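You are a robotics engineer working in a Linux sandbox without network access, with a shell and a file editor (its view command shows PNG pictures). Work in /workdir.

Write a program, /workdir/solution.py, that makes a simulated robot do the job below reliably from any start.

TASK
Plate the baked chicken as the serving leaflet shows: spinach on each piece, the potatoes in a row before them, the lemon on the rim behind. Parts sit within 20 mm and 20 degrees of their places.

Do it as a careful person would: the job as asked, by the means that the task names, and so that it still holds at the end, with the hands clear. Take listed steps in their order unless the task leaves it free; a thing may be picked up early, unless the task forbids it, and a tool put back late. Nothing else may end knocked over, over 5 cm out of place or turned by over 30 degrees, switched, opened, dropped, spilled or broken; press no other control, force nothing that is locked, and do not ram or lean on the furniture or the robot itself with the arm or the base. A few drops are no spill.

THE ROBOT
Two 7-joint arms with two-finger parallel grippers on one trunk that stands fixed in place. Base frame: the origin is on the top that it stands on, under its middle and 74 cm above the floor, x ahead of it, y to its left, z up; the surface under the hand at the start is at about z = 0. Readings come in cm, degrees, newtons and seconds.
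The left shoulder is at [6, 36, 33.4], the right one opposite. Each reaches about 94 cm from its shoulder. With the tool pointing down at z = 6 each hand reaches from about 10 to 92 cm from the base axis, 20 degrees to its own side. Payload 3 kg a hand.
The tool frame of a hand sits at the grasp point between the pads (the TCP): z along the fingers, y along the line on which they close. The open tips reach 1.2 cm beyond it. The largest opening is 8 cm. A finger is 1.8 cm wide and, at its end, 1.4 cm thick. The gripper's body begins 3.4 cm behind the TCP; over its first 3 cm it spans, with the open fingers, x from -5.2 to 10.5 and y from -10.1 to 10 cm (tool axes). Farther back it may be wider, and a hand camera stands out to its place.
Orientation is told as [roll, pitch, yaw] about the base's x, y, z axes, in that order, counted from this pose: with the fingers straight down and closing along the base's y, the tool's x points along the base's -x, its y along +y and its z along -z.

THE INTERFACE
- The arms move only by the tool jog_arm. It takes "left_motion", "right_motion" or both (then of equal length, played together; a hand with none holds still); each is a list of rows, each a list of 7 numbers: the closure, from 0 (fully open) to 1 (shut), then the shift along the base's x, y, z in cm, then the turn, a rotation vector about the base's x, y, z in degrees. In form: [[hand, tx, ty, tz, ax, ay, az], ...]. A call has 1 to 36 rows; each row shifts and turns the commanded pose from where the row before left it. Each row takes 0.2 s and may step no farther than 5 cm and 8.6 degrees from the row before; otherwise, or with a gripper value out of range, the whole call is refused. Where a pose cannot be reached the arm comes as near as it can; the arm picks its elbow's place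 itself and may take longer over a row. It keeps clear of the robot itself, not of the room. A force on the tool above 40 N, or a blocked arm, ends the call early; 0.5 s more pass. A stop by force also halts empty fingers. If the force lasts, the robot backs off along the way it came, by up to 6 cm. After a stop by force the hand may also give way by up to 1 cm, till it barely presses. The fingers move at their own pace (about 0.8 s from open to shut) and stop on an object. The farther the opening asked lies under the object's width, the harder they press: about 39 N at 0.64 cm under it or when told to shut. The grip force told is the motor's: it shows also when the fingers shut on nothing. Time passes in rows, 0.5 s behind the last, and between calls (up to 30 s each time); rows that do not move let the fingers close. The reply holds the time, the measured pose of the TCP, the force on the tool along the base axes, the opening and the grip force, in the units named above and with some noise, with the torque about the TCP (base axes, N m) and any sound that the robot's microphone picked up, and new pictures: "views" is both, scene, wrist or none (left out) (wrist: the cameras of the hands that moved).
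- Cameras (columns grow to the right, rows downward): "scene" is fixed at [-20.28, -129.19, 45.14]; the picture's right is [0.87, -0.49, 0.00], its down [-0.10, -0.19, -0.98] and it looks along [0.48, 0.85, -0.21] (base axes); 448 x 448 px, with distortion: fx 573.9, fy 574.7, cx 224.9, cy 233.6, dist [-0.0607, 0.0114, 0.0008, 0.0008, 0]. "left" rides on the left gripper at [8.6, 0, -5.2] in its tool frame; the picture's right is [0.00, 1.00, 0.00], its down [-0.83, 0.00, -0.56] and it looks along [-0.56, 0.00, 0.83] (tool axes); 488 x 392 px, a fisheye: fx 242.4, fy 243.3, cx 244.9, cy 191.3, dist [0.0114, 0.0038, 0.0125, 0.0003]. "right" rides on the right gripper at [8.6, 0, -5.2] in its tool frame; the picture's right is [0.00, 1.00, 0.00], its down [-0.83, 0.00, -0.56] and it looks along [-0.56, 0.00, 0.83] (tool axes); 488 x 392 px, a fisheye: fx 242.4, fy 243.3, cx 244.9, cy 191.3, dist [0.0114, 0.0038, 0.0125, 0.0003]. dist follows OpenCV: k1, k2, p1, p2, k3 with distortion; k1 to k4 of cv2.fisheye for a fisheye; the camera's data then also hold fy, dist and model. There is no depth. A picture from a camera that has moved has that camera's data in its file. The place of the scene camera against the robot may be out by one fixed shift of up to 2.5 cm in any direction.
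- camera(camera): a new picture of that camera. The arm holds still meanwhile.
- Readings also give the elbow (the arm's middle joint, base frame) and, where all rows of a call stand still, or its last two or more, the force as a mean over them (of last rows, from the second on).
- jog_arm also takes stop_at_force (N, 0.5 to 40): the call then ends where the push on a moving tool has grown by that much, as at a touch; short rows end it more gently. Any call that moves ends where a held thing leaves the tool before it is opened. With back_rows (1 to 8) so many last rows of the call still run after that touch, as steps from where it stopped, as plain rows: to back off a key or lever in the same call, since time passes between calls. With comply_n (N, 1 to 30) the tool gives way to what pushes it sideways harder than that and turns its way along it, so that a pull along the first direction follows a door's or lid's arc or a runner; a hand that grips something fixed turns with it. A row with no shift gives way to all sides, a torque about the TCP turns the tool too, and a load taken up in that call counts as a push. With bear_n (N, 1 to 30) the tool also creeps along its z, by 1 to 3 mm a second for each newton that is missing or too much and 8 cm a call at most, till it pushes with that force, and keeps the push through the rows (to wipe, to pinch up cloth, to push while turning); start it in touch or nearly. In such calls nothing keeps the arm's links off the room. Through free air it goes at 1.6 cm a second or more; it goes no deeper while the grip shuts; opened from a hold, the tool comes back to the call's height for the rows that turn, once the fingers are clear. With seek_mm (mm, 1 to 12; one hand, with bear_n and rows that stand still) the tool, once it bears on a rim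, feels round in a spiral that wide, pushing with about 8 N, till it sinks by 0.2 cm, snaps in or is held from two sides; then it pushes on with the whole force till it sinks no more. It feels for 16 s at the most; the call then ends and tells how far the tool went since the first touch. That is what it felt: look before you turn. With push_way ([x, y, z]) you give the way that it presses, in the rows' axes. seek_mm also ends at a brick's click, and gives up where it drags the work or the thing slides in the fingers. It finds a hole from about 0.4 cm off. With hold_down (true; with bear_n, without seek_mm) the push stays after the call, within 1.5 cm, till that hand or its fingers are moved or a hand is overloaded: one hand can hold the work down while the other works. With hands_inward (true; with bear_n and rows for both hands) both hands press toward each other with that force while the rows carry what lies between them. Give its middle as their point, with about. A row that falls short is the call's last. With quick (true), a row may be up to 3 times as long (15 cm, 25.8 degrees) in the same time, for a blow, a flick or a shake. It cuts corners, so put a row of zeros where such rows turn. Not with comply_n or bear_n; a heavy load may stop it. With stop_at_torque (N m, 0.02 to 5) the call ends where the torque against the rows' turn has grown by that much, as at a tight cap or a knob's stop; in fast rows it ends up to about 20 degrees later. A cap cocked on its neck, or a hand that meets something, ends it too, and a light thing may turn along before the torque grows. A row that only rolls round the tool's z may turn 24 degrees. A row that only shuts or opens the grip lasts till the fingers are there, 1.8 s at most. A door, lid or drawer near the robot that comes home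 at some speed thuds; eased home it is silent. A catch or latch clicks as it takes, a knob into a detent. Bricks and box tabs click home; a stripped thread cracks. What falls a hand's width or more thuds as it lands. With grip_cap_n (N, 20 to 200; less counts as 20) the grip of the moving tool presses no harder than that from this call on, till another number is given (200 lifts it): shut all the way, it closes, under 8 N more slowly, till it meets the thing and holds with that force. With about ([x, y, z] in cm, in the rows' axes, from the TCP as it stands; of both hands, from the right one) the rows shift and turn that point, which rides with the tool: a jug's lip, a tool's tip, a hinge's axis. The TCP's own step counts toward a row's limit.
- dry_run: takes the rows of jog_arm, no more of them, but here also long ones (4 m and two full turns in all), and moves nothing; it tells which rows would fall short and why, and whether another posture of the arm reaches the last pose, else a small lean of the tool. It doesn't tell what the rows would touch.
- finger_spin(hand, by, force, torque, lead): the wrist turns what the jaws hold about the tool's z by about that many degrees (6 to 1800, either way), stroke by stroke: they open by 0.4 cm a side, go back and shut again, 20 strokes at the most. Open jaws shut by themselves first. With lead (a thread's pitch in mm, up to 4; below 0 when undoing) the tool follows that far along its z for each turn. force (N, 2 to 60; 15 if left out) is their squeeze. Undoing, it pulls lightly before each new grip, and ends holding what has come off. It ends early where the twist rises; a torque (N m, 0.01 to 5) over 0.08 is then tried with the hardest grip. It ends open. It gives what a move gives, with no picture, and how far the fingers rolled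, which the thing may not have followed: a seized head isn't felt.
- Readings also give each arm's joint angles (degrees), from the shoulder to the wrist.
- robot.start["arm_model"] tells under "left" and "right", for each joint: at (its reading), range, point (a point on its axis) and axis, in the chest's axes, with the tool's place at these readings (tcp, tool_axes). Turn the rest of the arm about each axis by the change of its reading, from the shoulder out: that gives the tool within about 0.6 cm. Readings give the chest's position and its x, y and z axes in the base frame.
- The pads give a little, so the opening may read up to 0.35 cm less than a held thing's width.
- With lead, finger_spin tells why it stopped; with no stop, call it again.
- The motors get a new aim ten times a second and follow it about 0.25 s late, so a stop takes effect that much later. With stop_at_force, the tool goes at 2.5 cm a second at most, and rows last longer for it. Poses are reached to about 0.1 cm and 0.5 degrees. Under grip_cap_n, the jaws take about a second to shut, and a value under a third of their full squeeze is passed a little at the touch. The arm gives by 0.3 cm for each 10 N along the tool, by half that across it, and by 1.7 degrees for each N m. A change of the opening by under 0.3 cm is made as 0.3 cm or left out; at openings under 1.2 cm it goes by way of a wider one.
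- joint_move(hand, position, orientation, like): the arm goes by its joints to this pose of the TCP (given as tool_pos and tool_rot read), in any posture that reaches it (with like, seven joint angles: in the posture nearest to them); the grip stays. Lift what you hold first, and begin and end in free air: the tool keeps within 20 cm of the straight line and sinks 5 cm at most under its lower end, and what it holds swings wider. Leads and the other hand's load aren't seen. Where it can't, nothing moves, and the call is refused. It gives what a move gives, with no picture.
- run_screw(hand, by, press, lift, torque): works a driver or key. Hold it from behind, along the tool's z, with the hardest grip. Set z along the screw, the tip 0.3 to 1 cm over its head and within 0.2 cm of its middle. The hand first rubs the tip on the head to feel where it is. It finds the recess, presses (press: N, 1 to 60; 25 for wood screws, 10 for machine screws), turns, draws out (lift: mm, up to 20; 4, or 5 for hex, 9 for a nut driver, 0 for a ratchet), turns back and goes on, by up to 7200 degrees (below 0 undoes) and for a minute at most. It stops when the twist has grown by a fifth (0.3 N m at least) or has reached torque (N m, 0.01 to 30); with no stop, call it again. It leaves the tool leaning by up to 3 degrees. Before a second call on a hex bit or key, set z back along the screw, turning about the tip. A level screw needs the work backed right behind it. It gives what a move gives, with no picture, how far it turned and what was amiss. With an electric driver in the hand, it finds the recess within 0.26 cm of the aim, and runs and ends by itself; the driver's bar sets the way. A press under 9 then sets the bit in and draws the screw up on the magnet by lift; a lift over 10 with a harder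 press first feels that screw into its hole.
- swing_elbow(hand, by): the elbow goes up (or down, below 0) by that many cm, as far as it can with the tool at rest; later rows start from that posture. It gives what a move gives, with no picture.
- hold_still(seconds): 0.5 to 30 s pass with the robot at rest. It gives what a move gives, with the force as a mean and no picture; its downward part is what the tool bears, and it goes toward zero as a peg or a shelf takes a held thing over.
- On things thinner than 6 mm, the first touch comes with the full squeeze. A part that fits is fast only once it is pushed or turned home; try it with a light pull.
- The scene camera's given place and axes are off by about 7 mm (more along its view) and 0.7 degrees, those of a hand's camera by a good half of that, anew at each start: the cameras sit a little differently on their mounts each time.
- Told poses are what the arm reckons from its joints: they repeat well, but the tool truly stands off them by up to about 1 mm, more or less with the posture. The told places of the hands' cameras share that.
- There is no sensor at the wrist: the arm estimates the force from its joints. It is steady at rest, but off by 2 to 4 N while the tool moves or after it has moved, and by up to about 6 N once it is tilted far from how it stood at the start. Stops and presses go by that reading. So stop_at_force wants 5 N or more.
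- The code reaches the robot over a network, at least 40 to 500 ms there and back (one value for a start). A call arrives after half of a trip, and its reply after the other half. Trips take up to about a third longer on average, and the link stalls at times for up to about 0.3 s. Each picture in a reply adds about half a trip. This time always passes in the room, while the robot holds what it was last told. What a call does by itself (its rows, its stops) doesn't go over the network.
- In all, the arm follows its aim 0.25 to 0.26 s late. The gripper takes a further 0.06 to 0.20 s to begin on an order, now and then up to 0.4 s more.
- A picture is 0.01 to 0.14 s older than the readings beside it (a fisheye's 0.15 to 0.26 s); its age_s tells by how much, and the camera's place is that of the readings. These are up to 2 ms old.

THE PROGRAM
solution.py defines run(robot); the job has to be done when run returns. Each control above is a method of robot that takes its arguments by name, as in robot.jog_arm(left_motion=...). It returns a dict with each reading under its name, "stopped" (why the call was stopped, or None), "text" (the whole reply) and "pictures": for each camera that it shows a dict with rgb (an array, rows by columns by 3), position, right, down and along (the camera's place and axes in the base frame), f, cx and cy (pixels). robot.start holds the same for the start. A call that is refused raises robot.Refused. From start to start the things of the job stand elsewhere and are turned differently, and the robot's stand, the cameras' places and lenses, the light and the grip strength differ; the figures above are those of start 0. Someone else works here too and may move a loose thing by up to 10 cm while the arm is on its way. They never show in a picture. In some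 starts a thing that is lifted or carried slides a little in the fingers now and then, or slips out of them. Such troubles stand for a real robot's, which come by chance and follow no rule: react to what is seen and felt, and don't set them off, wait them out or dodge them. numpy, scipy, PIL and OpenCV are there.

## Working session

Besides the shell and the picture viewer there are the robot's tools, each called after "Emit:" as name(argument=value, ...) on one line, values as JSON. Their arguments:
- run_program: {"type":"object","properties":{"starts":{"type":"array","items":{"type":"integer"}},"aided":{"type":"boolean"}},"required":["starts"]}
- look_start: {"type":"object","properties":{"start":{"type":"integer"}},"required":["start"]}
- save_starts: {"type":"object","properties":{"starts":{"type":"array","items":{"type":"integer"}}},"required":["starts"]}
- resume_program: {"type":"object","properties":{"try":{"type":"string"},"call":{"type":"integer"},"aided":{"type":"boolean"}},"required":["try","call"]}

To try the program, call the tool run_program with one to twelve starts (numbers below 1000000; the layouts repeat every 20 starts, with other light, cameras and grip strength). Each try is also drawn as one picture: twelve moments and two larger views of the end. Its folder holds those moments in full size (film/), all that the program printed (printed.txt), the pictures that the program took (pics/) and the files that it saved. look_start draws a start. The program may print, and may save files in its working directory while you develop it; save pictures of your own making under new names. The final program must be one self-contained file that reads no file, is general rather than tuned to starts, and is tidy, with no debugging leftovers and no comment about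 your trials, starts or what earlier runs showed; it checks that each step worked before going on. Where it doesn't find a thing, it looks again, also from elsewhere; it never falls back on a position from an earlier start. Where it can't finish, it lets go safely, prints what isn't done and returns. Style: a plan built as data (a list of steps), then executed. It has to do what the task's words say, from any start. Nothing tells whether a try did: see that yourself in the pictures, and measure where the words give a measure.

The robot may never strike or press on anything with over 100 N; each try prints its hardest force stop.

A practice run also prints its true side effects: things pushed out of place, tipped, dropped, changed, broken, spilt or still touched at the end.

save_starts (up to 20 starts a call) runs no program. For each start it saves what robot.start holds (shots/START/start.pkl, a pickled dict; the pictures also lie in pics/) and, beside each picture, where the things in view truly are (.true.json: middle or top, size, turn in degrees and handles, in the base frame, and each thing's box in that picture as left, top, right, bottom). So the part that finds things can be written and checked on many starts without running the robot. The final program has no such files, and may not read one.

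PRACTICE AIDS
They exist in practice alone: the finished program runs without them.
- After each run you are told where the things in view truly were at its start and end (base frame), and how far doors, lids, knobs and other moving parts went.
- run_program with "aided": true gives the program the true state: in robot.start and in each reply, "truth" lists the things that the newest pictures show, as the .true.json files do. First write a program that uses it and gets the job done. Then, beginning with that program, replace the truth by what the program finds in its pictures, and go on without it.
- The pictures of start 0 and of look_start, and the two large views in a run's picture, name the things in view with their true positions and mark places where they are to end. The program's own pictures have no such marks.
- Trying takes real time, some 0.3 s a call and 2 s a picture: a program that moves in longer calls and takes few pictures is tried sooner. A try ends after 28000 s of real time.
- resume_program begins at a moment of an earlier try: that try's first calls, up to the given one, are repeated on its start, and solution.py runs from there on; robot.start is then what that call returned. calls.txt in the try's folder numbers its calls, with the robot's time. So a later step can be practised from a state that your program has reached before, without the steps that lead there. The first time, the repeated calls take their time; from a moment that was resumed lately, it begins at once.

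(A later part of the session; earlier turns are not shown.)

Emit:
run_program(starts=[60,61])

```text
start 60: the program ran to its end; ended at 443 s after 286 calls; force stops 0; side effects: none; picture: runs/028_start60/film.png
truly, at the start (base frame, cm): flowered serving plate middle [36.0, 2.1, 1.1], turned -96.0 degrees; baked chicken piece middle [32.3, 35.7, 1.7], turned -7.0 degrees; creamed spinach clump middle [44.6, 33.6, 1.3], turned 95.0 degrees; baked chicken piece middle [32.3, 27.3, 1.7], turned 7.0 degrees; creamed spinach clump middle [47.8, 24.5, 1.3], turned -159.0 degrees; roast potato middle [29.3, -20.7, 1.7], turned -87.0 degrees; roast potato middle [32.2, -27.5, 1.7], turned -47.0 degrees; roast potato middle [35.4, -19.9, 1.7], turned -41.0 degrees; lemon wedge middle [40.2, -30.4, 1.3], turned -169.0 degrees; small foil-lined pan middle [37.3, 31.5, 1.8], turned -90.0 degrees; serving leaflet middle [62.9, 3.4, 13.3], turned -91.0 degrees; steel tray middle [36.4, -23.8, 0.6], turned -87.0 degrees
truly, at the end (base frame, cm): flowered serving plate middle [36.0, 2.1, 1.1], turned -96.0 degrees; baked chicken piece middle [39.3, 5.2, 2.0], turned -6.0 degrees; creamed spinach clump middle [38.0, -1.8, 4.2], turned 90.0 degrees; baked chicken piece middle [38.3, -1.7, 2.0], turned -6.0 degrees; creamed spinach clump middle [39.2, 5.3, 4.2], turned -166.0 degrees; roast potato middle [31.8, -1.3, 1.9], turned -89.0 degrees; roast potato middle [32.8, 6.4, 1.9], turned -92.0 degrees; roast potato middle [30.9, 2.9, 1.9], turned -2.0 degrees; lemon wedge middle [46.2, 1.0, 2.9], turned -96.0 degrees
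The dish is plated.
c0.6/0 c0.6/0 s0.7/0 s0.6/0 p0.3/0 p0.2/10 p0.3/5 l0.6/0 | pics 56 cpu 36 {'stop': 1, 'gone': 1}

start 61: the program ran to its end; ended at 487 s after 293 calls; force stops 0; side effects: none; picture: runs/028_start61/film.png
truly, at the start (base frame, cm): flowered serving plate middle [36.2, -7.7, 1.1], turned -83.0 degrees; baked chicken piece middle [32.3, 25.7, 1.7], turned -7.0 degrees; creamed spinach clump middle [47.3, 29.4, 1.3], turned -31.0 degrees; baked chicken piece middle [32.9, 15.0, 1.7], turned 178.0 degrees; creamed spinach clump middle [46.0, 19.9, 1.3], turned -62.0 degrees; roast potato middle [30.3, -29.5, 1.7], turned -90.0 degrees; roast potato middle [32.8, -36.5, 1.7], turned -50.0 degrees; roast potato middle [37.3, -30.0, 1.7], turned -10.0 degrees; lemon wedge middle [44.9, -27.8, 1.3], turned -49.0 degrees; serving leaflet middle [62.3, -7.0, 13.3], turned -90.0 degrees; steel tray middle [37.3, -33.0, 0.6], turned -90.0 degrees; small foil-lined pan middle [37.3, 21.5, 1.8], turned -90.0 degrees
truly, at the end (base frame, cm): flowered serving plate middle [36.2, -7.7, 1.1], turned -83.0 degrees; baked chicken piece middle [39.3, -10.7, 2.0], turned 9.0 degrees; creamed spinach clump middle [38.7, -4.1, 4.2], turned -23.0 degrees; baked chicken piece middle [38.6, -4.0, 2.0], turned 6.0 degrees; creamed spinach clump middle [39.0, -10.8, 4.2], turned -55.0 degrees; roast potato middle [32.3, -4.6, 1.9], turned 100.0 degrees; roast potato middle [32.8, -11.9, 1.9], turned -78.0 degrees; roast potato middle [31.0, -8.2, 1.9], turned 1.0 degrees; lemon wedge middle [46.3, -6.5, 2.9], turned -83.0 degrees
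The dish is plated.
c0.5/3 c0.6/0 s0.4/0 s0.6/0 p0.7/-5 p0.3/5 p0.1/-1 l0.4/0 | pics 56 cpu 44 {'stop': 2}
```

View /workdir/runs/028_start60/film.png

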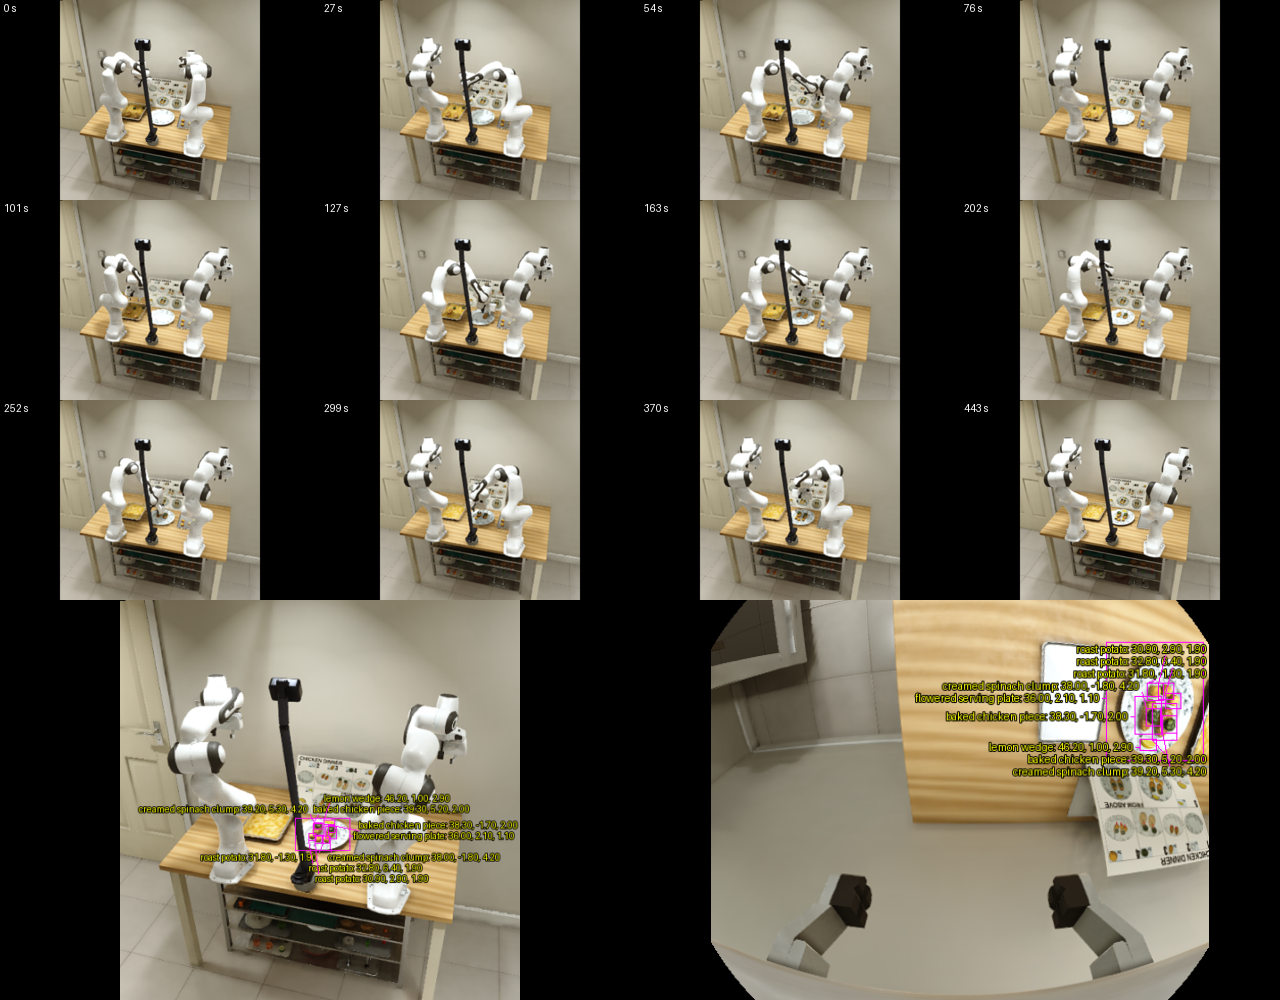

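```bash
cd /workdir; cut -c1-170 runs/028_start60/log.txt | grep -v "^     " | grep -v "^  \["; grep -h "^stop\|^under\|^fmax\|^pinch lemon" runs/028_start61/log.txt
```

```text
fmax 17.1
fmax 17.8
cal [ 0.12 -0.29  0.14 -0.    0.22 -0.31] 0.17400472751577212
cal [-0.34  0.21  0.58  0.43 -0.57 -0.11] 0.20831357903066414
right chicken left pinch  [32.3 35.6  2.6  0.  10.  -7. ] [38.4 -1.6  3.1  0.  10.  -6. ] 6.0
gone
right chicken left pinch  [32.3 27.1  2.6  0.  10.  10. ] [38.4 -1.6  3.1  0.  10.  -6. ] 6.0
seen [0.1 0. ] -3
pinch chicken 4.29 4.44/4.9 0.29
put 4.44/0.27
left chicken left pinch  [ 37.1  35.4   2.6   0.    0.  -10. ] [39.3  5.2  2.8  0.   0.  -6. ] 6.0
seen [-0.1  0. ] 3
pinch chicken 4.29 4.47/3.9 0.23
put 4.47/0.22
right spinach left pinch  [44.6 33.5  2.   0.   0.   0. ] [38.3 -1.8  5.2  0.   0.  -6. ] 5.0
seen [ 0.2 -0.1] 0
pinch spinach 3.19 3.42/6.3 0.37
under [-0.1  0. ] 1.42 0.61
put 3.39/0.37
left spinach left press slide [47.9 24.5  3.3  0.   0.   0. ] [46.2 25.5  3.3  0.   0.   0. ] 0.0
seen [0.1 0. ] 0
press z 0.01 [-0.6, 0.7, 3.3]
left spinach left pinch  [ 45.8  25.7   2.    0.    0.  -45. ] [ 39.2   5.3   5.2   0.    0.  -51. ] 5.0
seen [-0.1  0. ] 0
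pinch spinach 3.19 3.39/6.4 0.37
under [-0.2  0.2] 1.27 0.66
put 3.39/0.36
left potato right pinch  [ 32.  -27.6   2.7   0.   10.   45. ] [32.6  6.4  2.9  0.  10.  -6. ] 4.6
seen [-0.1  0. ] -5
pinch potato 2.85 2.99/6.0 0.34
put 2.99/0.33
right potato right pinch  [ 29.1 -20.7   2.7   0.   10.    5. ] [31.6 -1.4  2.9  0.  10.  -6. ] 4.6
seen [0. 0.] -5
pinch potato 2.85 2.99/5.6 0.31
put 2.99/0.30
middle potato right pinch  [ 35.3 -19.9   2.7   0.    0.   50. ] [30.7  2.6  2.9  0.   0.  84. ] 4.6
seen [-0.1 -0.2] -5
pinch potato 2.85 3.02/4.5 0.25
put 3.02/0.23
lemon right cage slide [ 40.1 -30.6   2.8  -0.    0.   12. ] [ 39.5 -27.7   2.8  -0.    0.   12. ] 3.8
seen [0. 0.] 0
lemon right pinch  [ 39.5 -27.7   1.6  -0.    0.    6. ] [46.1  1.   3.2 -6.4  0.  84. ] 3.8
seen [0. 0.] 3
stop stopped in row 9 (right hand): the force on the tool changed by as muc [ 39.6 -27.6   1.6   0.    0.1   9.1]
pinch lemon 2.13 2.29/6.1 0.34
put 2.26/0.27
fmax 24.8
fmax 26.4
stop stopped in row 7 (left hand): the force on the tool changed by as much [ 3.860e+01 -4.000e+00  2.900e+00  0.000e+00 -1.000e-01 -1.744e+02]
under [0. 0.] 1.43 0.66
under [0.  0.1] 1.32 0.72
stop stopped in row 9 (right hand): the force on the tool changed by as muc [ 44.  -29.2   1.7   0.2   0.  126.1]
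pinch lemon 2.07 2.23/7.6 0.29
```

```bash
cd /workdir && ls && ls dev runs | head -100 && wc -l src/*.py solution.py
```

```text
dev
pics
runs
shots
solution.py
src
start0
dev:
2_aided.py
base.py
build.py
cam.py
cams.pkl
carve.pkl
carve.py
crops.pkl
crops.py
data.py
debug.py
ev0.pkl
ev1.pkl
ev1.py
ev1r.py
ev1s.py
ev2.py
ev2r.py
ev2s.py
evd.py
exp_grip.py
exp_grip2.py
exp_lemon.py
fitbody.py
food.py
grips.sh
gt.py
h.py
hist.py
inks.pkl
kin.py
layouts.py
leaf.png
lem.py
m_left.png
m_right.png
m_scene.png
mont.py
plantest.py
rect.png
showlem.sh
slips.py
src_bak1
truth.py
v.png
views.png

runs:
002_start1
003_start0
004_start2
005_start7
006_start0
007_start11
008_start11
009_start8
010_start8
011_start19
012_start2
013_start2
014_start3
015_start13
016_start20
017_start20
017_start33
018_start33
019_start20
019_start33
020_start20
020_start38
021_start28
021_start38
022_start40
022_start41
022_start42
022_start43
022_start44
022_start45
022_start46
022_start47
022_start48
022_start49
023_start44
023_start47
024_start47
025_start50
025_start51
025_start52
025_start53
025_start54
025_start55
025_start56
025_start57
025_start58
025_start59
026_start54
026_start55
027_start52
027_start54
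   275 src/1_model.py
   363 src/2_vision.py
   338 src/3_plan.py
   458 src/4_job.py
  1460 solution.py
  2894 total
```

```bash
cd /workdir && cat src/1_model.py
```

```text
"""Plate the baked chicken as the serving leaflet shows.

Lengths are in cm and angles in degrees, in the base frame. A pose of a hand is the array
[x, y, z, roll, pitch, yaw]. Everything is found with the two hand cameras.
"""
import itertools
import math
from dataclasses import dataclass, replace

import cv2
import numpy as np
from scipy.ndimage import uniform_filter1d
from scipy.optimize import least_squares
from scipy.spatial.transform import Rotation


# ------------------------------------------------------------------ the things and the plan

@dataclass(frozen=True)
class Kind:
    """A kind of food. Its x axis runs along its length; it is gripped across its width."""
    name: str
    count: int
    half: tuple          # half length and half width
    corner: float        # radius of the outline's corners
    height: float
    repeat: int          # the turn after which it looks the same
    grip_width: float    # the opening at which the pads begin to press
    grip_heights: tuple  # of the TCP over its underside, best first
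    grip_shifts: tuple   # of the TCP along the pads, best first


CHICKEN = Kind('chicken', 2, (4.4, 2.3), 2.1, 2.6, 360, 4.58, (2.15, 2.45), (0, -0.8, 0.8))
SPINACH = Kind('spinach', 2, (1.8, 1.8), 1.8, 1.7, 15, 3.48, (1.6, 1.85), (0, -0.4, 0.4))
POTATO = Kind('potato', 3, (1.6, 1.6), 1.0, 2.5, 90, 3.14, (2.3, 1.9), (0,))
LEMON = Kind('lemon', 1, (3.0, 1.2), 1.1, 1.9, 360, 2.42, (1.2,), (0,))
KINDS = (CHICKEN, SPINACH, POTATO, LEMON)


@dataclass(frozen=True)
class Step:
    """Put a piece at a place, given as ahead of and to the left of the plate's middle."""
    name: str
    kind: Kind
    place: tuple
    allowance: tuple = (0, 0)  # how far it is aimed off that place, to leave room for the fingers
    turn: float = 0.0
    needs: tuple = ()


PLAN = [
    Step('right chicken', CHICKEN, (2.5, -3.0), (0.2, -0.45)),
    Step('left chicken', CHICKEN, (2.5, 3.0), (0.2, 0.45)),
    Step('right spinach', SPINACH, (2.5, -3.0), needs=('right chicken', 'left chicken')),
    Step('left spinach', SPINACH, (2.5, 3.0), needs=('right chicken', 'left chicken')),
    Step('left potato', POTATO, (-4.05, 3.9)),
    Step('right potato', POTATO, (-4.05, -3.9)),
    Step('middle potato', POTATO, (-5.3, 0.0)),
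    Step('lemon', LEMON, (10.8, 0.0), (-0.4, 0), turn=-90.0),
]


@dataclass(frozen=True)
class Vessel:
    """A rounded rectangular dish with an upright wall."""
    name: str
    half: tuple
    corner: float
    height: float
    wall: float   # from the outer edge to the inner face, at the top
    draft: float  # how much the inner face comes in for each cm down
    floor: float


PAN = Vessel('pan', (14.0, 11.0), 2.6, 3.5, 0.8, 0.15, 0.43)
TRAY = Vessel('tray', (12.0, 8.5), 1.4, 1.1, 0.55, 0.0, 0.43)
PLATE_RADIUS, PLATE_HEIGHT = 13.4, 2.3
PLATE = Vessel('plate', (PLATE_RADIUS,) * 2, PLATE_RADIUS, PLATE_HEIGHT, 0.0, 0.0, 0.65)
PLATE_PROFILE = ((6.7, 7.4, 8.45, 9.4, PLATE_RADIUS), (0.65, 0.9, 1.52, 1.85, PLATE_HEIGHT))
LEAFLET = 'leaflet'
LEAFLET_HALF_WIDTH, LEAFLET_HEIGHT, LEAFLET_LEAN = 21.0, 26.5, 0.506


def turned(xy, angle):
    """Points of the plane, turned about the origin."""
    c, s = math.cos(math.radians(angle)), math.sin(math.radians(angle))
    return np.asarray(xy, float) @ np.array([[c, s], [-s, c]])


def wrapped(angle, period=360):
    return (angle + period / 2) % period - period / 2


def length(vectors):
    return np.linalg.norm(vectors, axis=-1)


def at_height(xy, z):
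    return np.concatenate([xy, np.broadcast_to(z, xy.shape[:-1])[..., None]], -1)


@dataclass(frozen=True, eq=False)
class Spot:
    """Where a thing lies and how it is turned."""
    xy: np.ndarray
    yaw: float

    def local(self, xy):
        return turned(np.asarray(xy)[..., :2] - self.xy, -self.yaw)

    def world(self, xy):
        return turned(xy, self.yaw) + self.xy

    def outside(self, shape, xy):
        """How far points are outside the outline of a Kind or Vessel lying here."""
        q = np.abs(self.local(xy)) - shape.half + shape.corner
        return length(np.maximum(q, 0)) + np.minimum(q.max(-1), 0) - shape.corner


@dataclass(frozen=True, eq=False)
class Food(Spot):
    kind: Kind
    z: float = 0.0        # of its underside
    slope: float = 0.0    # of what it lies on, across its width

    def rides_on(self, other):
        return self.z > other.z + 1.5 and other.outside(other.kind, self.xy) < 0

    def overlaps(self, other):
        """Whether the two would fill much the same room."""
        return abs(self.z - other.z) < 1.5 and other.outside(other.kind, self.xy) < 0.35 * self.kind.half[1]


def outline(shape, count):
    """Points round the outline of a Kind or Vessel in its own axes, with their outward normals."""
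    angles = np.linspace(0, 2 * np.pi, count, endpoint=False)
    normals = np.stack([np.cos(angles), np.sin(angles)], -1)
    straight = np.array(shape.half) - shape.corner
    return np.sign(normals.round(6)) * straight + shape.corner * normals, normals


def lump(half, taper, boxiness, height):
    """Points on a rounded lump that narrows toward +x."""
    def boxy(values, power):
        return np.sign(values) * np.abs(values) ** (2 / power)

    angles = np.linspace(0, 2 * np.pi, 24, endpoint=False)
    x, y = boxy(np.cos(angles), boxiness), boxy(np.sin(angles), boxiness)
    ring = np.stack([x, y * (1 - taper * x)], -1) * half
    return np.vstack([at_height(ring * boxy(math.cos(up), 2.7), height / 2 * (1 + boxy(math.sin(up), 2.7)))
                      for up in np.radians([-60, -30, 0, 30, 60])])


def wedge(half, angle):
    """Points on a wedge that lies on one cut face, its straight edge along x and its rind to +y."""
    (a, b), arc = half, np.linspace(-np.pi / 2, np.pi / 2, 17)
    return np.array([[a * math.sin(t), 2 * b * math.cos(t) * math.cos(turn) - b, 2 * b * math.cos(t) * math.sin(turn) + 0.1]
                     for t in arc for turn in np.radians(np.linspace(0, angle, 4))])


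BODIES = {CHICKEN: lump((4.4, 2.3), 0.15, 2.15, 2.6), SPINACH: lump((1.82, 1.82), 0.0, 2.0, 1.7),
          POTATO: lump((1.55, 1.55), 0.0, 2.55, 2.45), LEMON: wedge((2.95, 1.15), 48)}


def food_shape(food, lift=0.0):
    """Points on a piece as it lies, or lifted by so much."""
    body = BODIES[food.kind]
    return at_height(food.world(body[:, :2]), body[:, 2] + food.z + lift)


def gap(beside, above):
    """The distance from an upright block, given how far points are beside and above it."""
    return np.where((beside > 0) & (above > 0), np.hypot(beside, above), np.maximum(beside, above))


class Scene:
    """What is known of the table top."""

    def __init__(self):
        self.dishes = {}
        self.leaflet = None  # the middle of its foot, facing along -x
        self.foods = []

    @property
    def plate(self):
        """Its yaw is the way from the potatoes' side to the lemon's."""
        return self.dishes.get(PLATE)

    @property
    def vessels(self):
        return {dish: spot for dish, spot in self.dishes.items() if dish is not PLATE}

    def missing(self):
        return [dish for dish in (PLATE, PAN, TRAY) if dish not in self.dishes]

    def floor(self, xy):
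        """The height of the table or of the dish under these points."""
        xy = np.asarray(xy)[..., :2]
        z = np.zeros(xy.shape[:-1])
        for vessel, spot in self.vessels.items():
            z = np.where(spot.outside(vessel, xy) < -vessel.wall, vessel.floor, z)
        if self.plate is not None:
            r = length(xy - self.plate.xy)
            z = np.where(r < PLATE_RADIUS, np.interp(r, *PLATE_PROFILE), z)
        return z

    def resting(self, kind, xy, yaw):
        """A piece as it lies at this place; spinach may lie on chicken."""
        spot = Spot(np.asarray(xy, float), yaw)
        for under in self.foods:
            if kind is SPINACH and under.kind is CHICKEN and under.outside(CHICKEN, spot.xy) < -0.3:
                return Food(spot.xy, yaw, kind, under.z + CHICKEN.height)
        feet = 0.7 * np.array(kind.half) * [[1, 0], [-1, 0], [0, 1], [0, -1]]
        z = self.floor(spot.world(feet))
        slope = math.degrees(math.atan2(z[2] - z[3], 2 * feet[2, 1]))
        return Food(spot.xy, yaw, kind, max(z[:2].mean(), z[2:].mean()), slope)

    def leaflet_gap(self, points):
        (x, y), z = self.leaflet.local(points).T, points[:, 2]
        before = (LEAFLET_LEAN * z - x) / math.hypot(1, LEAFLET_LEAN)
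        return gap(gap(before, np.abs(y) - LEAFLET_HALF_WIDTH), z - LEAFLET_HEIGHT)

    def may_show(self, food, eye):
        """Whether a piece can lie there and be seen: not within the pan's wall, and not through the leaflet."""
        pan = self.dishes.get(PAN)
        if pan is not None and abs(pan.outside(PAN, food.xy) + 0.9) < 0.9:
            return False
        return self.leaflet is None or self.leaflet_gap(np.linspace(eye, [*food.xy, food.z + 1], 30)).min() > 0

    def room(self, points, skip=None):
        """How far the nearest of these points is from walls, food and the leaflet."""
        z = points[:, 2]
        gaps = [np.array([10.0])]
        for vessel, spot in self.vessels.items():
            out = spot.outside(vessel, points)
            inner = -vessel.wall - vessel.draft * np.maximum(vessel.height - z, 0)
            gaps.append(gap(np.maximum(out, inner - out), z - vessel.height))
        if self.plate is not None:
            out = length(points[:, :2] - self.plate.xy) - PLATE_RADIUS
            gaps.append(gap(out, z - PLATE_HEIGHT)[out > 0])
        if self.leaflet is not None:
            gaps.append(self.leaflet_gap(points))
        for food in self.foods:
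            if skip is None or not (food is skip or food.rides_on(skip)):
                gaps.append(gap(food.outside(food.kind, points), z - food.z - food.kind.height))
        return float(np.concatenate(gaps).min())

    def headroom(self, points):
        """How far the lowest of these points is above the table or the dish under it."""
        return float((points[:, 2] - self.floor(points)).min())

    def on_plate(self, food):
        return length(food.xy - self.plate.xy) < PLATE_RADIUS

    def under(self, food):
        return next((other for other in self.foods if food.rides_on(other)), None)

    def exchange(self, old, new):
        self.foods = [food for food in self.foods if food is not old] + [new] * (new is not None)

    def aim(self, step):
        """The piece of a step as it is to be laid; spinach goes on the middle of its chicken."""
        xy = self.plate.world(np.add(step.place, step.allowance))
        food = self.resting(step.kind, xy, self.plate.yaw + step.turn)
        under = self.under(food)
        return food if under is None else replace(food, xy=under.xy)

    def served(self, step, reach, turn):
        """The piece that lies within this reach and turn of a step's place, or None."""
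        for food in self.foods:
            if (food.kind is step.kind and length(self.plate.local(food.xy) - step.place) < reach
                    and abs(wrapped(food.yaw - self.plate.yaw - step.turn, food.kind.repeat)) < turn
                    and (food.kind is not SPINACH or self.under(food))):
                return food
        return None
```

```bash
cd /workdir && cat src/4_job.py
```

```text
# ------------------------------------------------------------------ moving the hands

TOUCH = 7.0  # the push in newtons that ends a careful move


class Hands:
    """Moves the hands through poses and works the fingers."""

    def __init__(self, robot):
        self.robot = robot
        self.readings = robot.start
        self.asked = dict.fromkeys(SHOULDERS, WIDE_OPEN)
        self.strength = {}

    def pose(self, hand):
        return unwound(hand, np.r_[self.readings[hand + '_tool_pos'], self.readings[hand + '_tool_rot']])

    def opening(self, hand):
        return self.readings[hand + '_opening']

    def squeeze(self, hand):
        """The grip force, as a share of the most that this hand has."""
        return self.readings[hand + '_grip_force'] / self.strength[hand]

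    def row(self, hand, shift=(0, 0, 0), turn=(0, 0, 0)):
        return [float(value) for value in (np.clip(1 - self.asked[hand] / WIDE_OPEN, 0, 1), *shift, *turn)]

    def rows(self, hand, poses, step, turn):
        path = [self.pose(hand)]
        path += between(path + list(poses), step, turn)
        turns = Rotation.from_euler('xyz', [pose[3:] for pose in path], degrees=True)
        return [self.row(hand, (b - a)[:3], (turns[k + 1] * turns[k].inv()).as_rotvec(degrees=True))
                for k, (a, b) in enumerate(zip(path, path[1:]))]

    def jog(self, hand, rows, **options):
        """Plays rows; False if the robot stopped them early."""
        for first in range(0, len(rows), 36):
            self.readings = self.robot.jog_arm(**{hand + '_motion': rows[first:first + 36]}, **options)
            if self.readings['stopped']:
                LOG('stop', self.readings['stopped'][:70], self.pose(hand).round(1))  #D
                return False
        return True

    def move(self, hand, poses, step=4.0, turn=8.0, **options):
        """Goes through the poses; False if the hand did not get to the last."""
        if not self.jog(hand, self.rows(hand, poses, step, turn) + [self.row(hand)], **options):
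            return False
        miss = self.pose(hand) - poses[-1]
        if not (length(miss[:3]) < 0.8 and length(miss[3:]) < 4): LOG('miss', miss.round(1))  #D
        return length(miss[:3]) < 0.8 and length(miss[3:]) < 4

    def can_pass(self, hand, poses):
        rows = self.rows(hand, poses, 100, 60)
        if len(rows) > 36:
            return False
        try:
            reply = self.robot.dry_run(**{hand + '_motion': rows})
        except self.robot.Refused:
            return False
        if 'every row is in reach' not in reply['text']: LOG('dry', reply['text'][:150])  #D
        return 'every row is in reach' in reply['text']

    def set_opening(self, hand, opening, rows=3, **options):
        self.asked[hand] = opening
        self.jog(hand, [self.row(hand)] * rows, **options)

    def try_strength(self, hand):
        """Shuts the empty fingers to learn their full force."""
        self.set_opening(hand, 0.0, 6)
        self.strength[hand] = max(self.readings[hand + '_grip_force'], 10.0)
        LOG('fmax', self.strength[hand])  #D
        self.asked[hand] = WIDE_OPEN

    def holds(self, hand, kind):
        return self.squeeze(hand) > 0.04 and abs(self.opening(hand) - kind.grip_width) < 1.2

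    def pinch(self, hand, kind, width, **options):
        """Closes until the pads press with about a quarter of their force, always from just outside
        the piece so that they meet it softly. False if nothing is there."""
        opening = width - 0.17 - 0.007 * self.strength[hand]
        while opening > width - 1.2:
            self.set_opening(hand, opening + 0.65, **options)
            self.set_opening(hand, opening, **options)
            if self.readings['stopped'] or self.squeeze(hand) > 0.7:
                LOG('jump %.2f %.2f/%.1f' % (self.asked[hand], self.opening(hand), self.readings[hand + '_grip_force']))  #D
                self.set_opening(hand, opening)
            LOG('pinch %s %.2f %.2f/%.1f %.2f' % (kind.name, self.asked[hand], self.opening(hand), self.readings[hand + '_grip_force'], self.squeeze(hand)))  #D
            if self.squeeze(hand) > 0.13:
                break
            opening -= 0.18 if self.squeeze(hand) > 0.03 else 0.3
        return self.holds(hand, kind)


# ------------------------------------------------------------------ doing the job

HIGH_VIEW, WIDE_VIEW, CLOSE_VIEW = 35.0, 30.0, 22.0  # heights of the camera
OTHER_ANGLES = ((0, 0), (-3, 4), (3, -4), (-4, -3), (2, 5))
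CALIBRATION_VIEWS = (((0, 0), 30, 0), ((2, 4), 27, 80), ((3, 0), 19, 160), ((0, 0), 17, 70), ((-3, -4), 20, 0))
SEARCH = ((32, 0), (34, 28), (34, -28), (34, 14), (34, -14), (36, 46), (36, -46), (46, 14), (46, -14),
          (20, 14), (20, -14), (52, 36), (52, -36), (22, 46), (22, -46))
WELL_PLACED, PLACED = (1.3, 12), (1.8, 18)  # in cm and degrees
ATTEMPTS = 8  # for one step in one round
ROUNDS = 3


class CannotGoOn(Exception):
    pass


class Job:
    """Works through the plan, looking before and after every move."""

    def __init__(self, robot):
        self.robot = robot
        self.hands = Hands(robot)
        self.scene = Scene()
        self.planner = Planner(self.scene)
        self.cameras = dict.fromkeys(SHOULDERS, Camera())
        self.active = None    # the hand that is over the table
        self.in_hand = None   # the move whose piece is in that hand
        self.laid = set()     # the steps whose pieces have been put down

    # -- getting about

    @staticmethod
    def rest_pose(hand):
        return np.array([36.0, 50 * SIDES[hand], 50, 0, 0, 0])

    def begin(self):
        """Takes both hands up over the leaflet and out to the sides."""
        for hand in SHOULDERS:
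            pose = self.hands.pose(hand)
            self.hands.move(hand, [np.r_[pose[:2], max(pose[2], 38), pose[3:]], self.rest_pose(hand)])
            self.hands.try_strength(hand)

    def travel(self, hand, goal):
        """Takes an empty hand to a pose, after the other has made way."""
        if self.active not in (None, hand):
            self.park()
        start = self.hands.pose(hand)
        way = self.planner.route(hand, start, goal, hand_shape(max(self.hands.asked[hand], self.hands.opening(hand))), 0.6)
        if way is None:
            LOG('noroute', start.round(0), goal.round(0))  #D
            return False
        self.active = hand
        return self.hands.move(hand, way)

    def park(self):
        if self.active is not None:
            hand = self.active
            if not self.travel(hand, self.rest_pose(hand)):
                pose = self.hands.pose(hand)
                self.hands.move(hand, [raised_to(pose, max(pose[2], 14)), self.rest_pose(hand)])
            self.active = None

    # -- looking

    def picture(self, hand):
        reply = self.robot.camera(camera=hand)
        KEEP(self, hand, reply)  #D
        pose, opening = self.hands.pose(hand), self.hands.opening(hand)
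        finger = np.vstack([FINGER, KNUCKLE]) + [0, opening / 2, 0]
        hidden = [finger, finger * [1, -1, 1]] + ([self.in_hand.load()] if self.in_hand else [])
        return Picture(reply['pictures'][hand], self.cameras[hand], [placed(points, pose) for points in hidden])

    def picture_over(self, hand, xy, height, yaw=0.0):
        """A picture from above a point, or None if the hand can't get there."""
        self.hands.asked[hand] = WIDE_OPEN
        for pose in itertools.islice(self.planner.viewpoints(hand, np.asarray(xy, float), height, yaw), 4):
            if self.travel(hand, pose):
                self.hands.jog(hand, [self.hands.row(hand)] * 2)
                return self.picture(hand)
        return None

    def look(self, xy, height, hints=()):
        """Brings the scene up to date round a point."""
        hand = self.active if self.active and xy[1] * SIDES[self.active] > -14 else hands_near(xy)[0]
        picture = self.picture_over(hand, xy, height)
        if picture is not None:
            observe_dishes(self.scene, picture)
            observe_food(self.scene, picture, hints)
            SEEN(self)  #D

    def find_plate(self):
        """Finds the plate roughly, from a height at which the hand clears everything."""
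        for xy in SEARCH:
            hand = hands_near(np.subtract(xy, (0, 1)))[0]
            picture = self.picture_over(hand, xy, HIGH_VIEW)
            plate = picture and found_dish(picture, PLATE, 0.25)
            if plate:
                self.scene.dishes[PLATE] = plate
                self.cameras[hand] = Camera(gains=tuple(white_gains([picture], plate.xy)))
                return hand
        raise CannotGoOn('the plate was not found')

    def find_leaflet(self, hand):
        """Finds the leaflet that leans behind the plate; gives the picture that showed it."""
        for shift in OTHER_ANGLES:
            picture = self.picture_over(hand, self.scene.plate.xy + shift + [12, 0], HIGH_VIEW - 2)
            self.scene.leaflet = picture and found_dish(picture, LEAFLET)
            if self.scene.leaflet:
                return picture
        raise CannotGoOn('the leaflet was not found')

    def calibrate(self, hand):
        """Finds how the camera sits on a hand, from the plate's rim seen from several sides."""
        side, xy = -SIDES[hand], self.scene.plate.xy
        pictures = [self.picture_over(hand, xy + [x, y * side], height, yaw * side)
                    for (x, y), height, yaw in CALIBRATION_VIEWS]
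        pictures = [picture for picture in pictures if picture]
        if len(pictures) < 2:
            raise CannotGoOn('the plate could not be viewed')
        self.cameras[hand], xy = calibrated(pictures, xy)
        LOG('cal', np.round(self.cameras[hand].mount, 2), FEAT['cost'])  #D
        self.scene.dishes[PLATE] = Spot(xy, plate_heading(pictures[0].through(self.cameras[hand]), xy))

    def find_dishes(self):
        """Looks over the table until the plate, the pan and the tray are all known."""
        for xy in (*SEARCH[1:], SEARCH[0]):
            if self.scene.missing():
                self.look(xy, HIGH_VIEW - 2)
        if self.scene.missing():
            raise CannotGoOn('the %s was not found' % self.scene.missing()[0].name)

    def survey(self):
        hand = self.find_plate()
        picture = self.find_leaflet(hand)
        self.calibrate(hand)
        self.scene.leaflet = found_dish(picture.through(self.cameras[hand]), LEAFLET) or self.scene.leaflet
        self.calibrate(OTHER[hand])
        self.find_dishes()

    def inspect_plate(self, xy):
        """Looks at the plate, from other angles too while a piece that was put down does not show."""
        for shift in OTHER_ANGLES[:3]:
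            unseen = [step for step in self.laid if not self.scene.served(step, *PLACED)]
            self.look((self.scene.plate.xy + xy) / 2 + shift, CLOSE_VIEW + 3, [self.scene.aim(step) for step in unseen])
            self.find_dishes()
            if all(sum(food.kind is kind and self.scene.on_plate(food) for food in self.scene.foods)
                   >= sum(step.kind is kind for step in self.laid) for kind in KINDS):
                break
        self.laid = {step for step in self.laid if self.scene.served(step, *PLACED)}

    def loose(self, step):
        """The pieces that a step may use: strays on the plate first, else all that aren't served."""
        served = [self.scene.served(other, *PLACED) for other in PLAN if other is not step]
        pieces = [food for food in self.scene.foods if food.kind is step.kind and food not in served]
        return [food for food in pieces if self.scene.on_plate(food)] or pieces

    def search(self, step):
        """Looks all over the table until a piece for the step turns up."""
        for xy in (*(spot.xy for spot in self.scene.dishes.values()), *SEARCH[3:]):
            if self.loose(step):
                break
            self.look(xy, WIDE_VIEW - 3)
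            self.find_dishes()
        return self.loose(step)

    # -- handling

    def feasible(self, moves):
        """The first of these moves that the arm can really make, or None."""
        for move in itertools.islice(moves, 10):
            hold, taken = move.hold, move.hold.pose(move.food)
            start = self.hands.pose(hold.hand)
            way = self.planner.route(hold.hand, start, withdrawn(taken, HOVER), hand_shape(hold.opening), 0.6)
            onward = move.slide_route() if move.stations else self.planner.carry_route(move, taken) + [hold.pose(move.goal)]
            if way and self.active != hold.hand:
                self.park()
            if way and self.hands.can_pass(hold.hand, way + [taken] + onward):
                return move
        return None

    def reach_for(self, move):
        """Brings the fingers round the piece. Gives the move as last seen, or None."""
        hand = move.hold.hand
        self.hands.asked[hand] = move.hold.opening
        if not self.travel(hand, withdrawn(move.hold.pose(move.food), HOVER)):
            return None
        self.hands.jog(hand, [self.hands.row(hand)] * 2)
        seen = confirmed(self.scene, self.picture(hand), move.food)
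        if seen is None:
            LOG('gone')  #D
            return None
        LOG('seen', (seen.xy - move.food.xy).round(2), seen.yaw - move.food.yaw)  #D
        self.scene.exchange(move.food, seen)
        move = replace(move, food=seen)
        taken = move.hold.pose(seen)
        by_touch = move.hold.way == 'pinch' and seen.kind is LEMON
        if not (self.hands.move(hand, [withdrawn(taken, HOVER - 1.5)], 1.5)
                and self.hands.move(hand, [withdrawn(taken, 0.8)], 0.45, stop_at_force=TOUCH)
                and self.hands.move(hand, [withdrawn(taken, -0.25 * by_touch)], 0.15, stop_at_force=TOUCH)):
            if self.hands.pose(hand)[2] > taken[2] + 0.6:
                return None
        return move

    def grip(self, move):
        """Takes hold. The slippery wedge is only held by its foot, so the fingertips bear on the floor."""
        hand, kind = move.hold.hand, move.food.kind
        if kind is not LEMON:
            return self.hands.pinch(hand, kind, move.hold.width(kind))
        self.hands.set_opening(hand, move.hold.opening, bear_n=5)
        return self.hands.pinch(hand, kind, kind.grip_width, bear_n=5)

    def slide(self, move):
        hand, way = move.hold.hand, move.slide_route()[1:]
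        if move.hold.way == 'press':
            push = dict(bear_n=7 if move.food.kind is CHICKEN else 4, push_way=[0, 0, -1])
            self.hands.set_opening(hand, 0.0, **push)
            level = self.hands.pose(hand)[2] - move.food.z
            LOG('press z %.2f' % (level + move.food.z - way[0][2]), self.hands.readings[hand + '_contact_force'])  #D
            way = [np.r_[pose[:2], level + station.z, pose[3:]] for pose, station in zip(way, (*move.stations, move.goal))]
            self.hands.move(hand, way, 0.3, 4, **push)
        elif move.hold.way == 'cage':
            self.hands.set_opening(hand, 1.7 - 0.8 * (move.hold.height - 2.1))
            self.hands.move(hand, way, 0.6, 6, stop_at_force=2 * TOUCH)
        elif self.grip(move):
            self.hands.move(hand, [pose + [0, 0, 0.1, 0, 0, 0] for pose in way], 0.6, 6, stop_at_force=2 * TOUCH)

    def hover(self, move):
        """Takes the held piece to a little over its goal; False if it does not get there."""
        hand, kind = move.hold.hand, move.food.kind
        way = self.planner.carry_route(move, self.hands.pose(hand))
        return (way is not None and self.hands.move(hand, way[:1], 0.6) and self.hands.holds(hand, kind)
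                and self.hands.move(hand, way[1:], 2.5, 7) and self.hands.holds(hand, kind))

    def goal_as_seen(self, move):
        """The goal of a held piece after a last look at what it is to lie on; None if that has been moved."""
        picture, under = self.picture(move.hold.hand), self.scene.under(move.goal)
        if self.scene.on_plate(move.goal) and dish_in_place(picture, PLATE, self.scene.plate) is None:
            return None
        if under is None:
            return move.goal
        seen = confirmed(self.scene, picture, under)
        LOG('under', seen and (seen.xy - under.xy).round(2), '%.2f %.2f' % (ALL[-1][1].score, ALL[-1][1].shown))  #D
        return seen and replace(move.goal, xy=seen.xy)

    def set_down(self, end):
        """Lowers the held piece to a pose of the hand, or until it touches."""
        hand = self.in_hand.hold.hand
        if self.hands.move(hand, [withdrawn(end, 1.2)], 0.5, stop_at_force=TOUCH):
            self.hands.move(hand, [end + [0, 0, 0.08, 0, 0, 0]], 0.2, stop_at_force=TOUCH)
        LOG('put %.2f/%.2f' % (self.hands.opening(hand), self.hands.squeeze(hand)))  #D

    def carry(self, move):
        """Takes a piece to its goal, or back if that has been moved. True if it was set down at the goal."""
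        hand = move.hold.hand
        if not self.grip(move):
            return False
        self.in_hand = move
        if not self.hover(move):
            LOG('lost', self.hands.opening(hand), self.hands.squeeze(hand))  #D
            return False
        goal = self.goal_as_seen(move)
        if goal is None:
            LOG('back')  #D
        if goal is not None or self.hover(replace(move, goal=move.food)):
            self.set_down(move.hold.pose(goal or move.food))
            self.in_hand = None
        return goal is not None

    def let_go(self, hand, opening):
        """Sets down what is still held, opens the fingers a little and draws them back out."""
        move, pose = self.in_hand, self.hands.pose(hand)
        if move and self.hands.holds(hand, move.food.kind):
            self.set_down(np.r_[pose[:2], min(pose[2], self.scene.floor(pose) + move.hold.height), pose[3:]])
        self.in_hand = None
        if self.hands.asked[hand] < opening:
            self.hands.set_opening(hand, opening)
        pose = self.hands.pose(hand)
        if pose[2] < 12:
            self.hands.move(hand, [raised_to(pose, pose[2] + 2.5)], 0.6)
            self.hands.move(hand, [raised_to(pose, max(pose[2] + 4, 9.5))], 2.5)

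    def perform(self, planned, step):
        """Makes a move, then looks at what came of it."""
        LOG(step and step.name, planned.hold.hand, planned.hold.way, 'slide' * bool(planned.stations), planned.hold.pose(planned.food).round(1), planned.hold.pose(planned.goal).round(1), planned.hold.opening)  #D
        hand, move = planned.hold.hand, self.reach_for(planned)
        arrived = move is not None
        if arrived and move.stations:
            self.slide(move)
        elif arrived:
            arrived = self.carry(move)
        left_at = self.hands.pose(hand)[:2]
        self.let_go(hand, planned.hold.release(planned.food.kind))
        self.scene.exchange((move or planned).food, None)
        if arrived and step and not move.stations:
            self.laid.add(step)
        else:
            self.look(left_at, WIDE_VIEW - 3, [move.goal] if arrived else [])
            self.find_dishes()
        if move and self.scene.on_plate(move.goal) and not move.stations:
            self.inspect_plate(move.goal.xy)

    def serve(self, step):
        """Brings a piece to the place of a step and sees that it lies there."""
        stuck = 0
        for attempt in range(ATTEMPTS):
            tolerance = WELL_PLACED if attempt < 3 and not stuck else PLACED
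            if self.scene.served(step, *tolerance) or not self.ready(step) or stuck > 2:
                return
            pieces = self.search(step)
            if not pieces:
                return
            middle = np.mean([food.xy for food in pieces if length(food.xy - pieces[0].xy) < 12], 0)
            self.look(middle + OTHER_ANGLES[stuck], CLOSE_VIEW)
            self.find_dishes()
            pieces, place = self.loose(step), self.scene.aim(step)
            if not pieces or self.scene.served(step, *tolerance):
                continue
            move = self.feasible(self.planner.moves(pieces, place))
            if move:
                self.perform(move, step)
                continue
            LOG('noplan', step.name)  #D
            stuck += 1
            move = stuck > 1 and self.feasible(self.planner.clearances(pieces, place))
            if move:
                self.laid = {other for other in self.laid if self.scene.served(other, *PLACED) is not move.food}
                self.perform(move, None)
                stuck = 0

    def undone(self):
        return [step for step in PLAN if self.scene.plate is None or not self.scene.served(step, *PLACED)]

    def ready(self, step):
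        return not any(other.name in step.needs for other in self.undone())

    def work(self):
        self.begin()
        self.survey()
        for _ in range(ROUNDS):
            for step in self.undone():
                self.serve(step)
            self.inspect_plate(self.scene.plate.xy + [5, 0])
            if not self.undone():
                break

    def finish(self):
        """Leaves nothing in the fingers and both hands clear of the table."""
        if self.active is not None:
            self.let_go(self.active, self.in_hand.hold.release(self.in_hand.food.kind) if self.in_hand else 0.0)
            self.park()


def run(robot):
    job = Job(robot)
    GUARD(job)  #D
    try:
        job.work()
    except (CannotGoOn, robot.Refused) as reason:
        print('Stopped early:', reason)
    job.finish()
    undone = [step.name for step in job.undone()]
    print('Not done: ' + ', '.join(undone) if undone else 'The dish is plated.')
    FINISH(job)  #D
```

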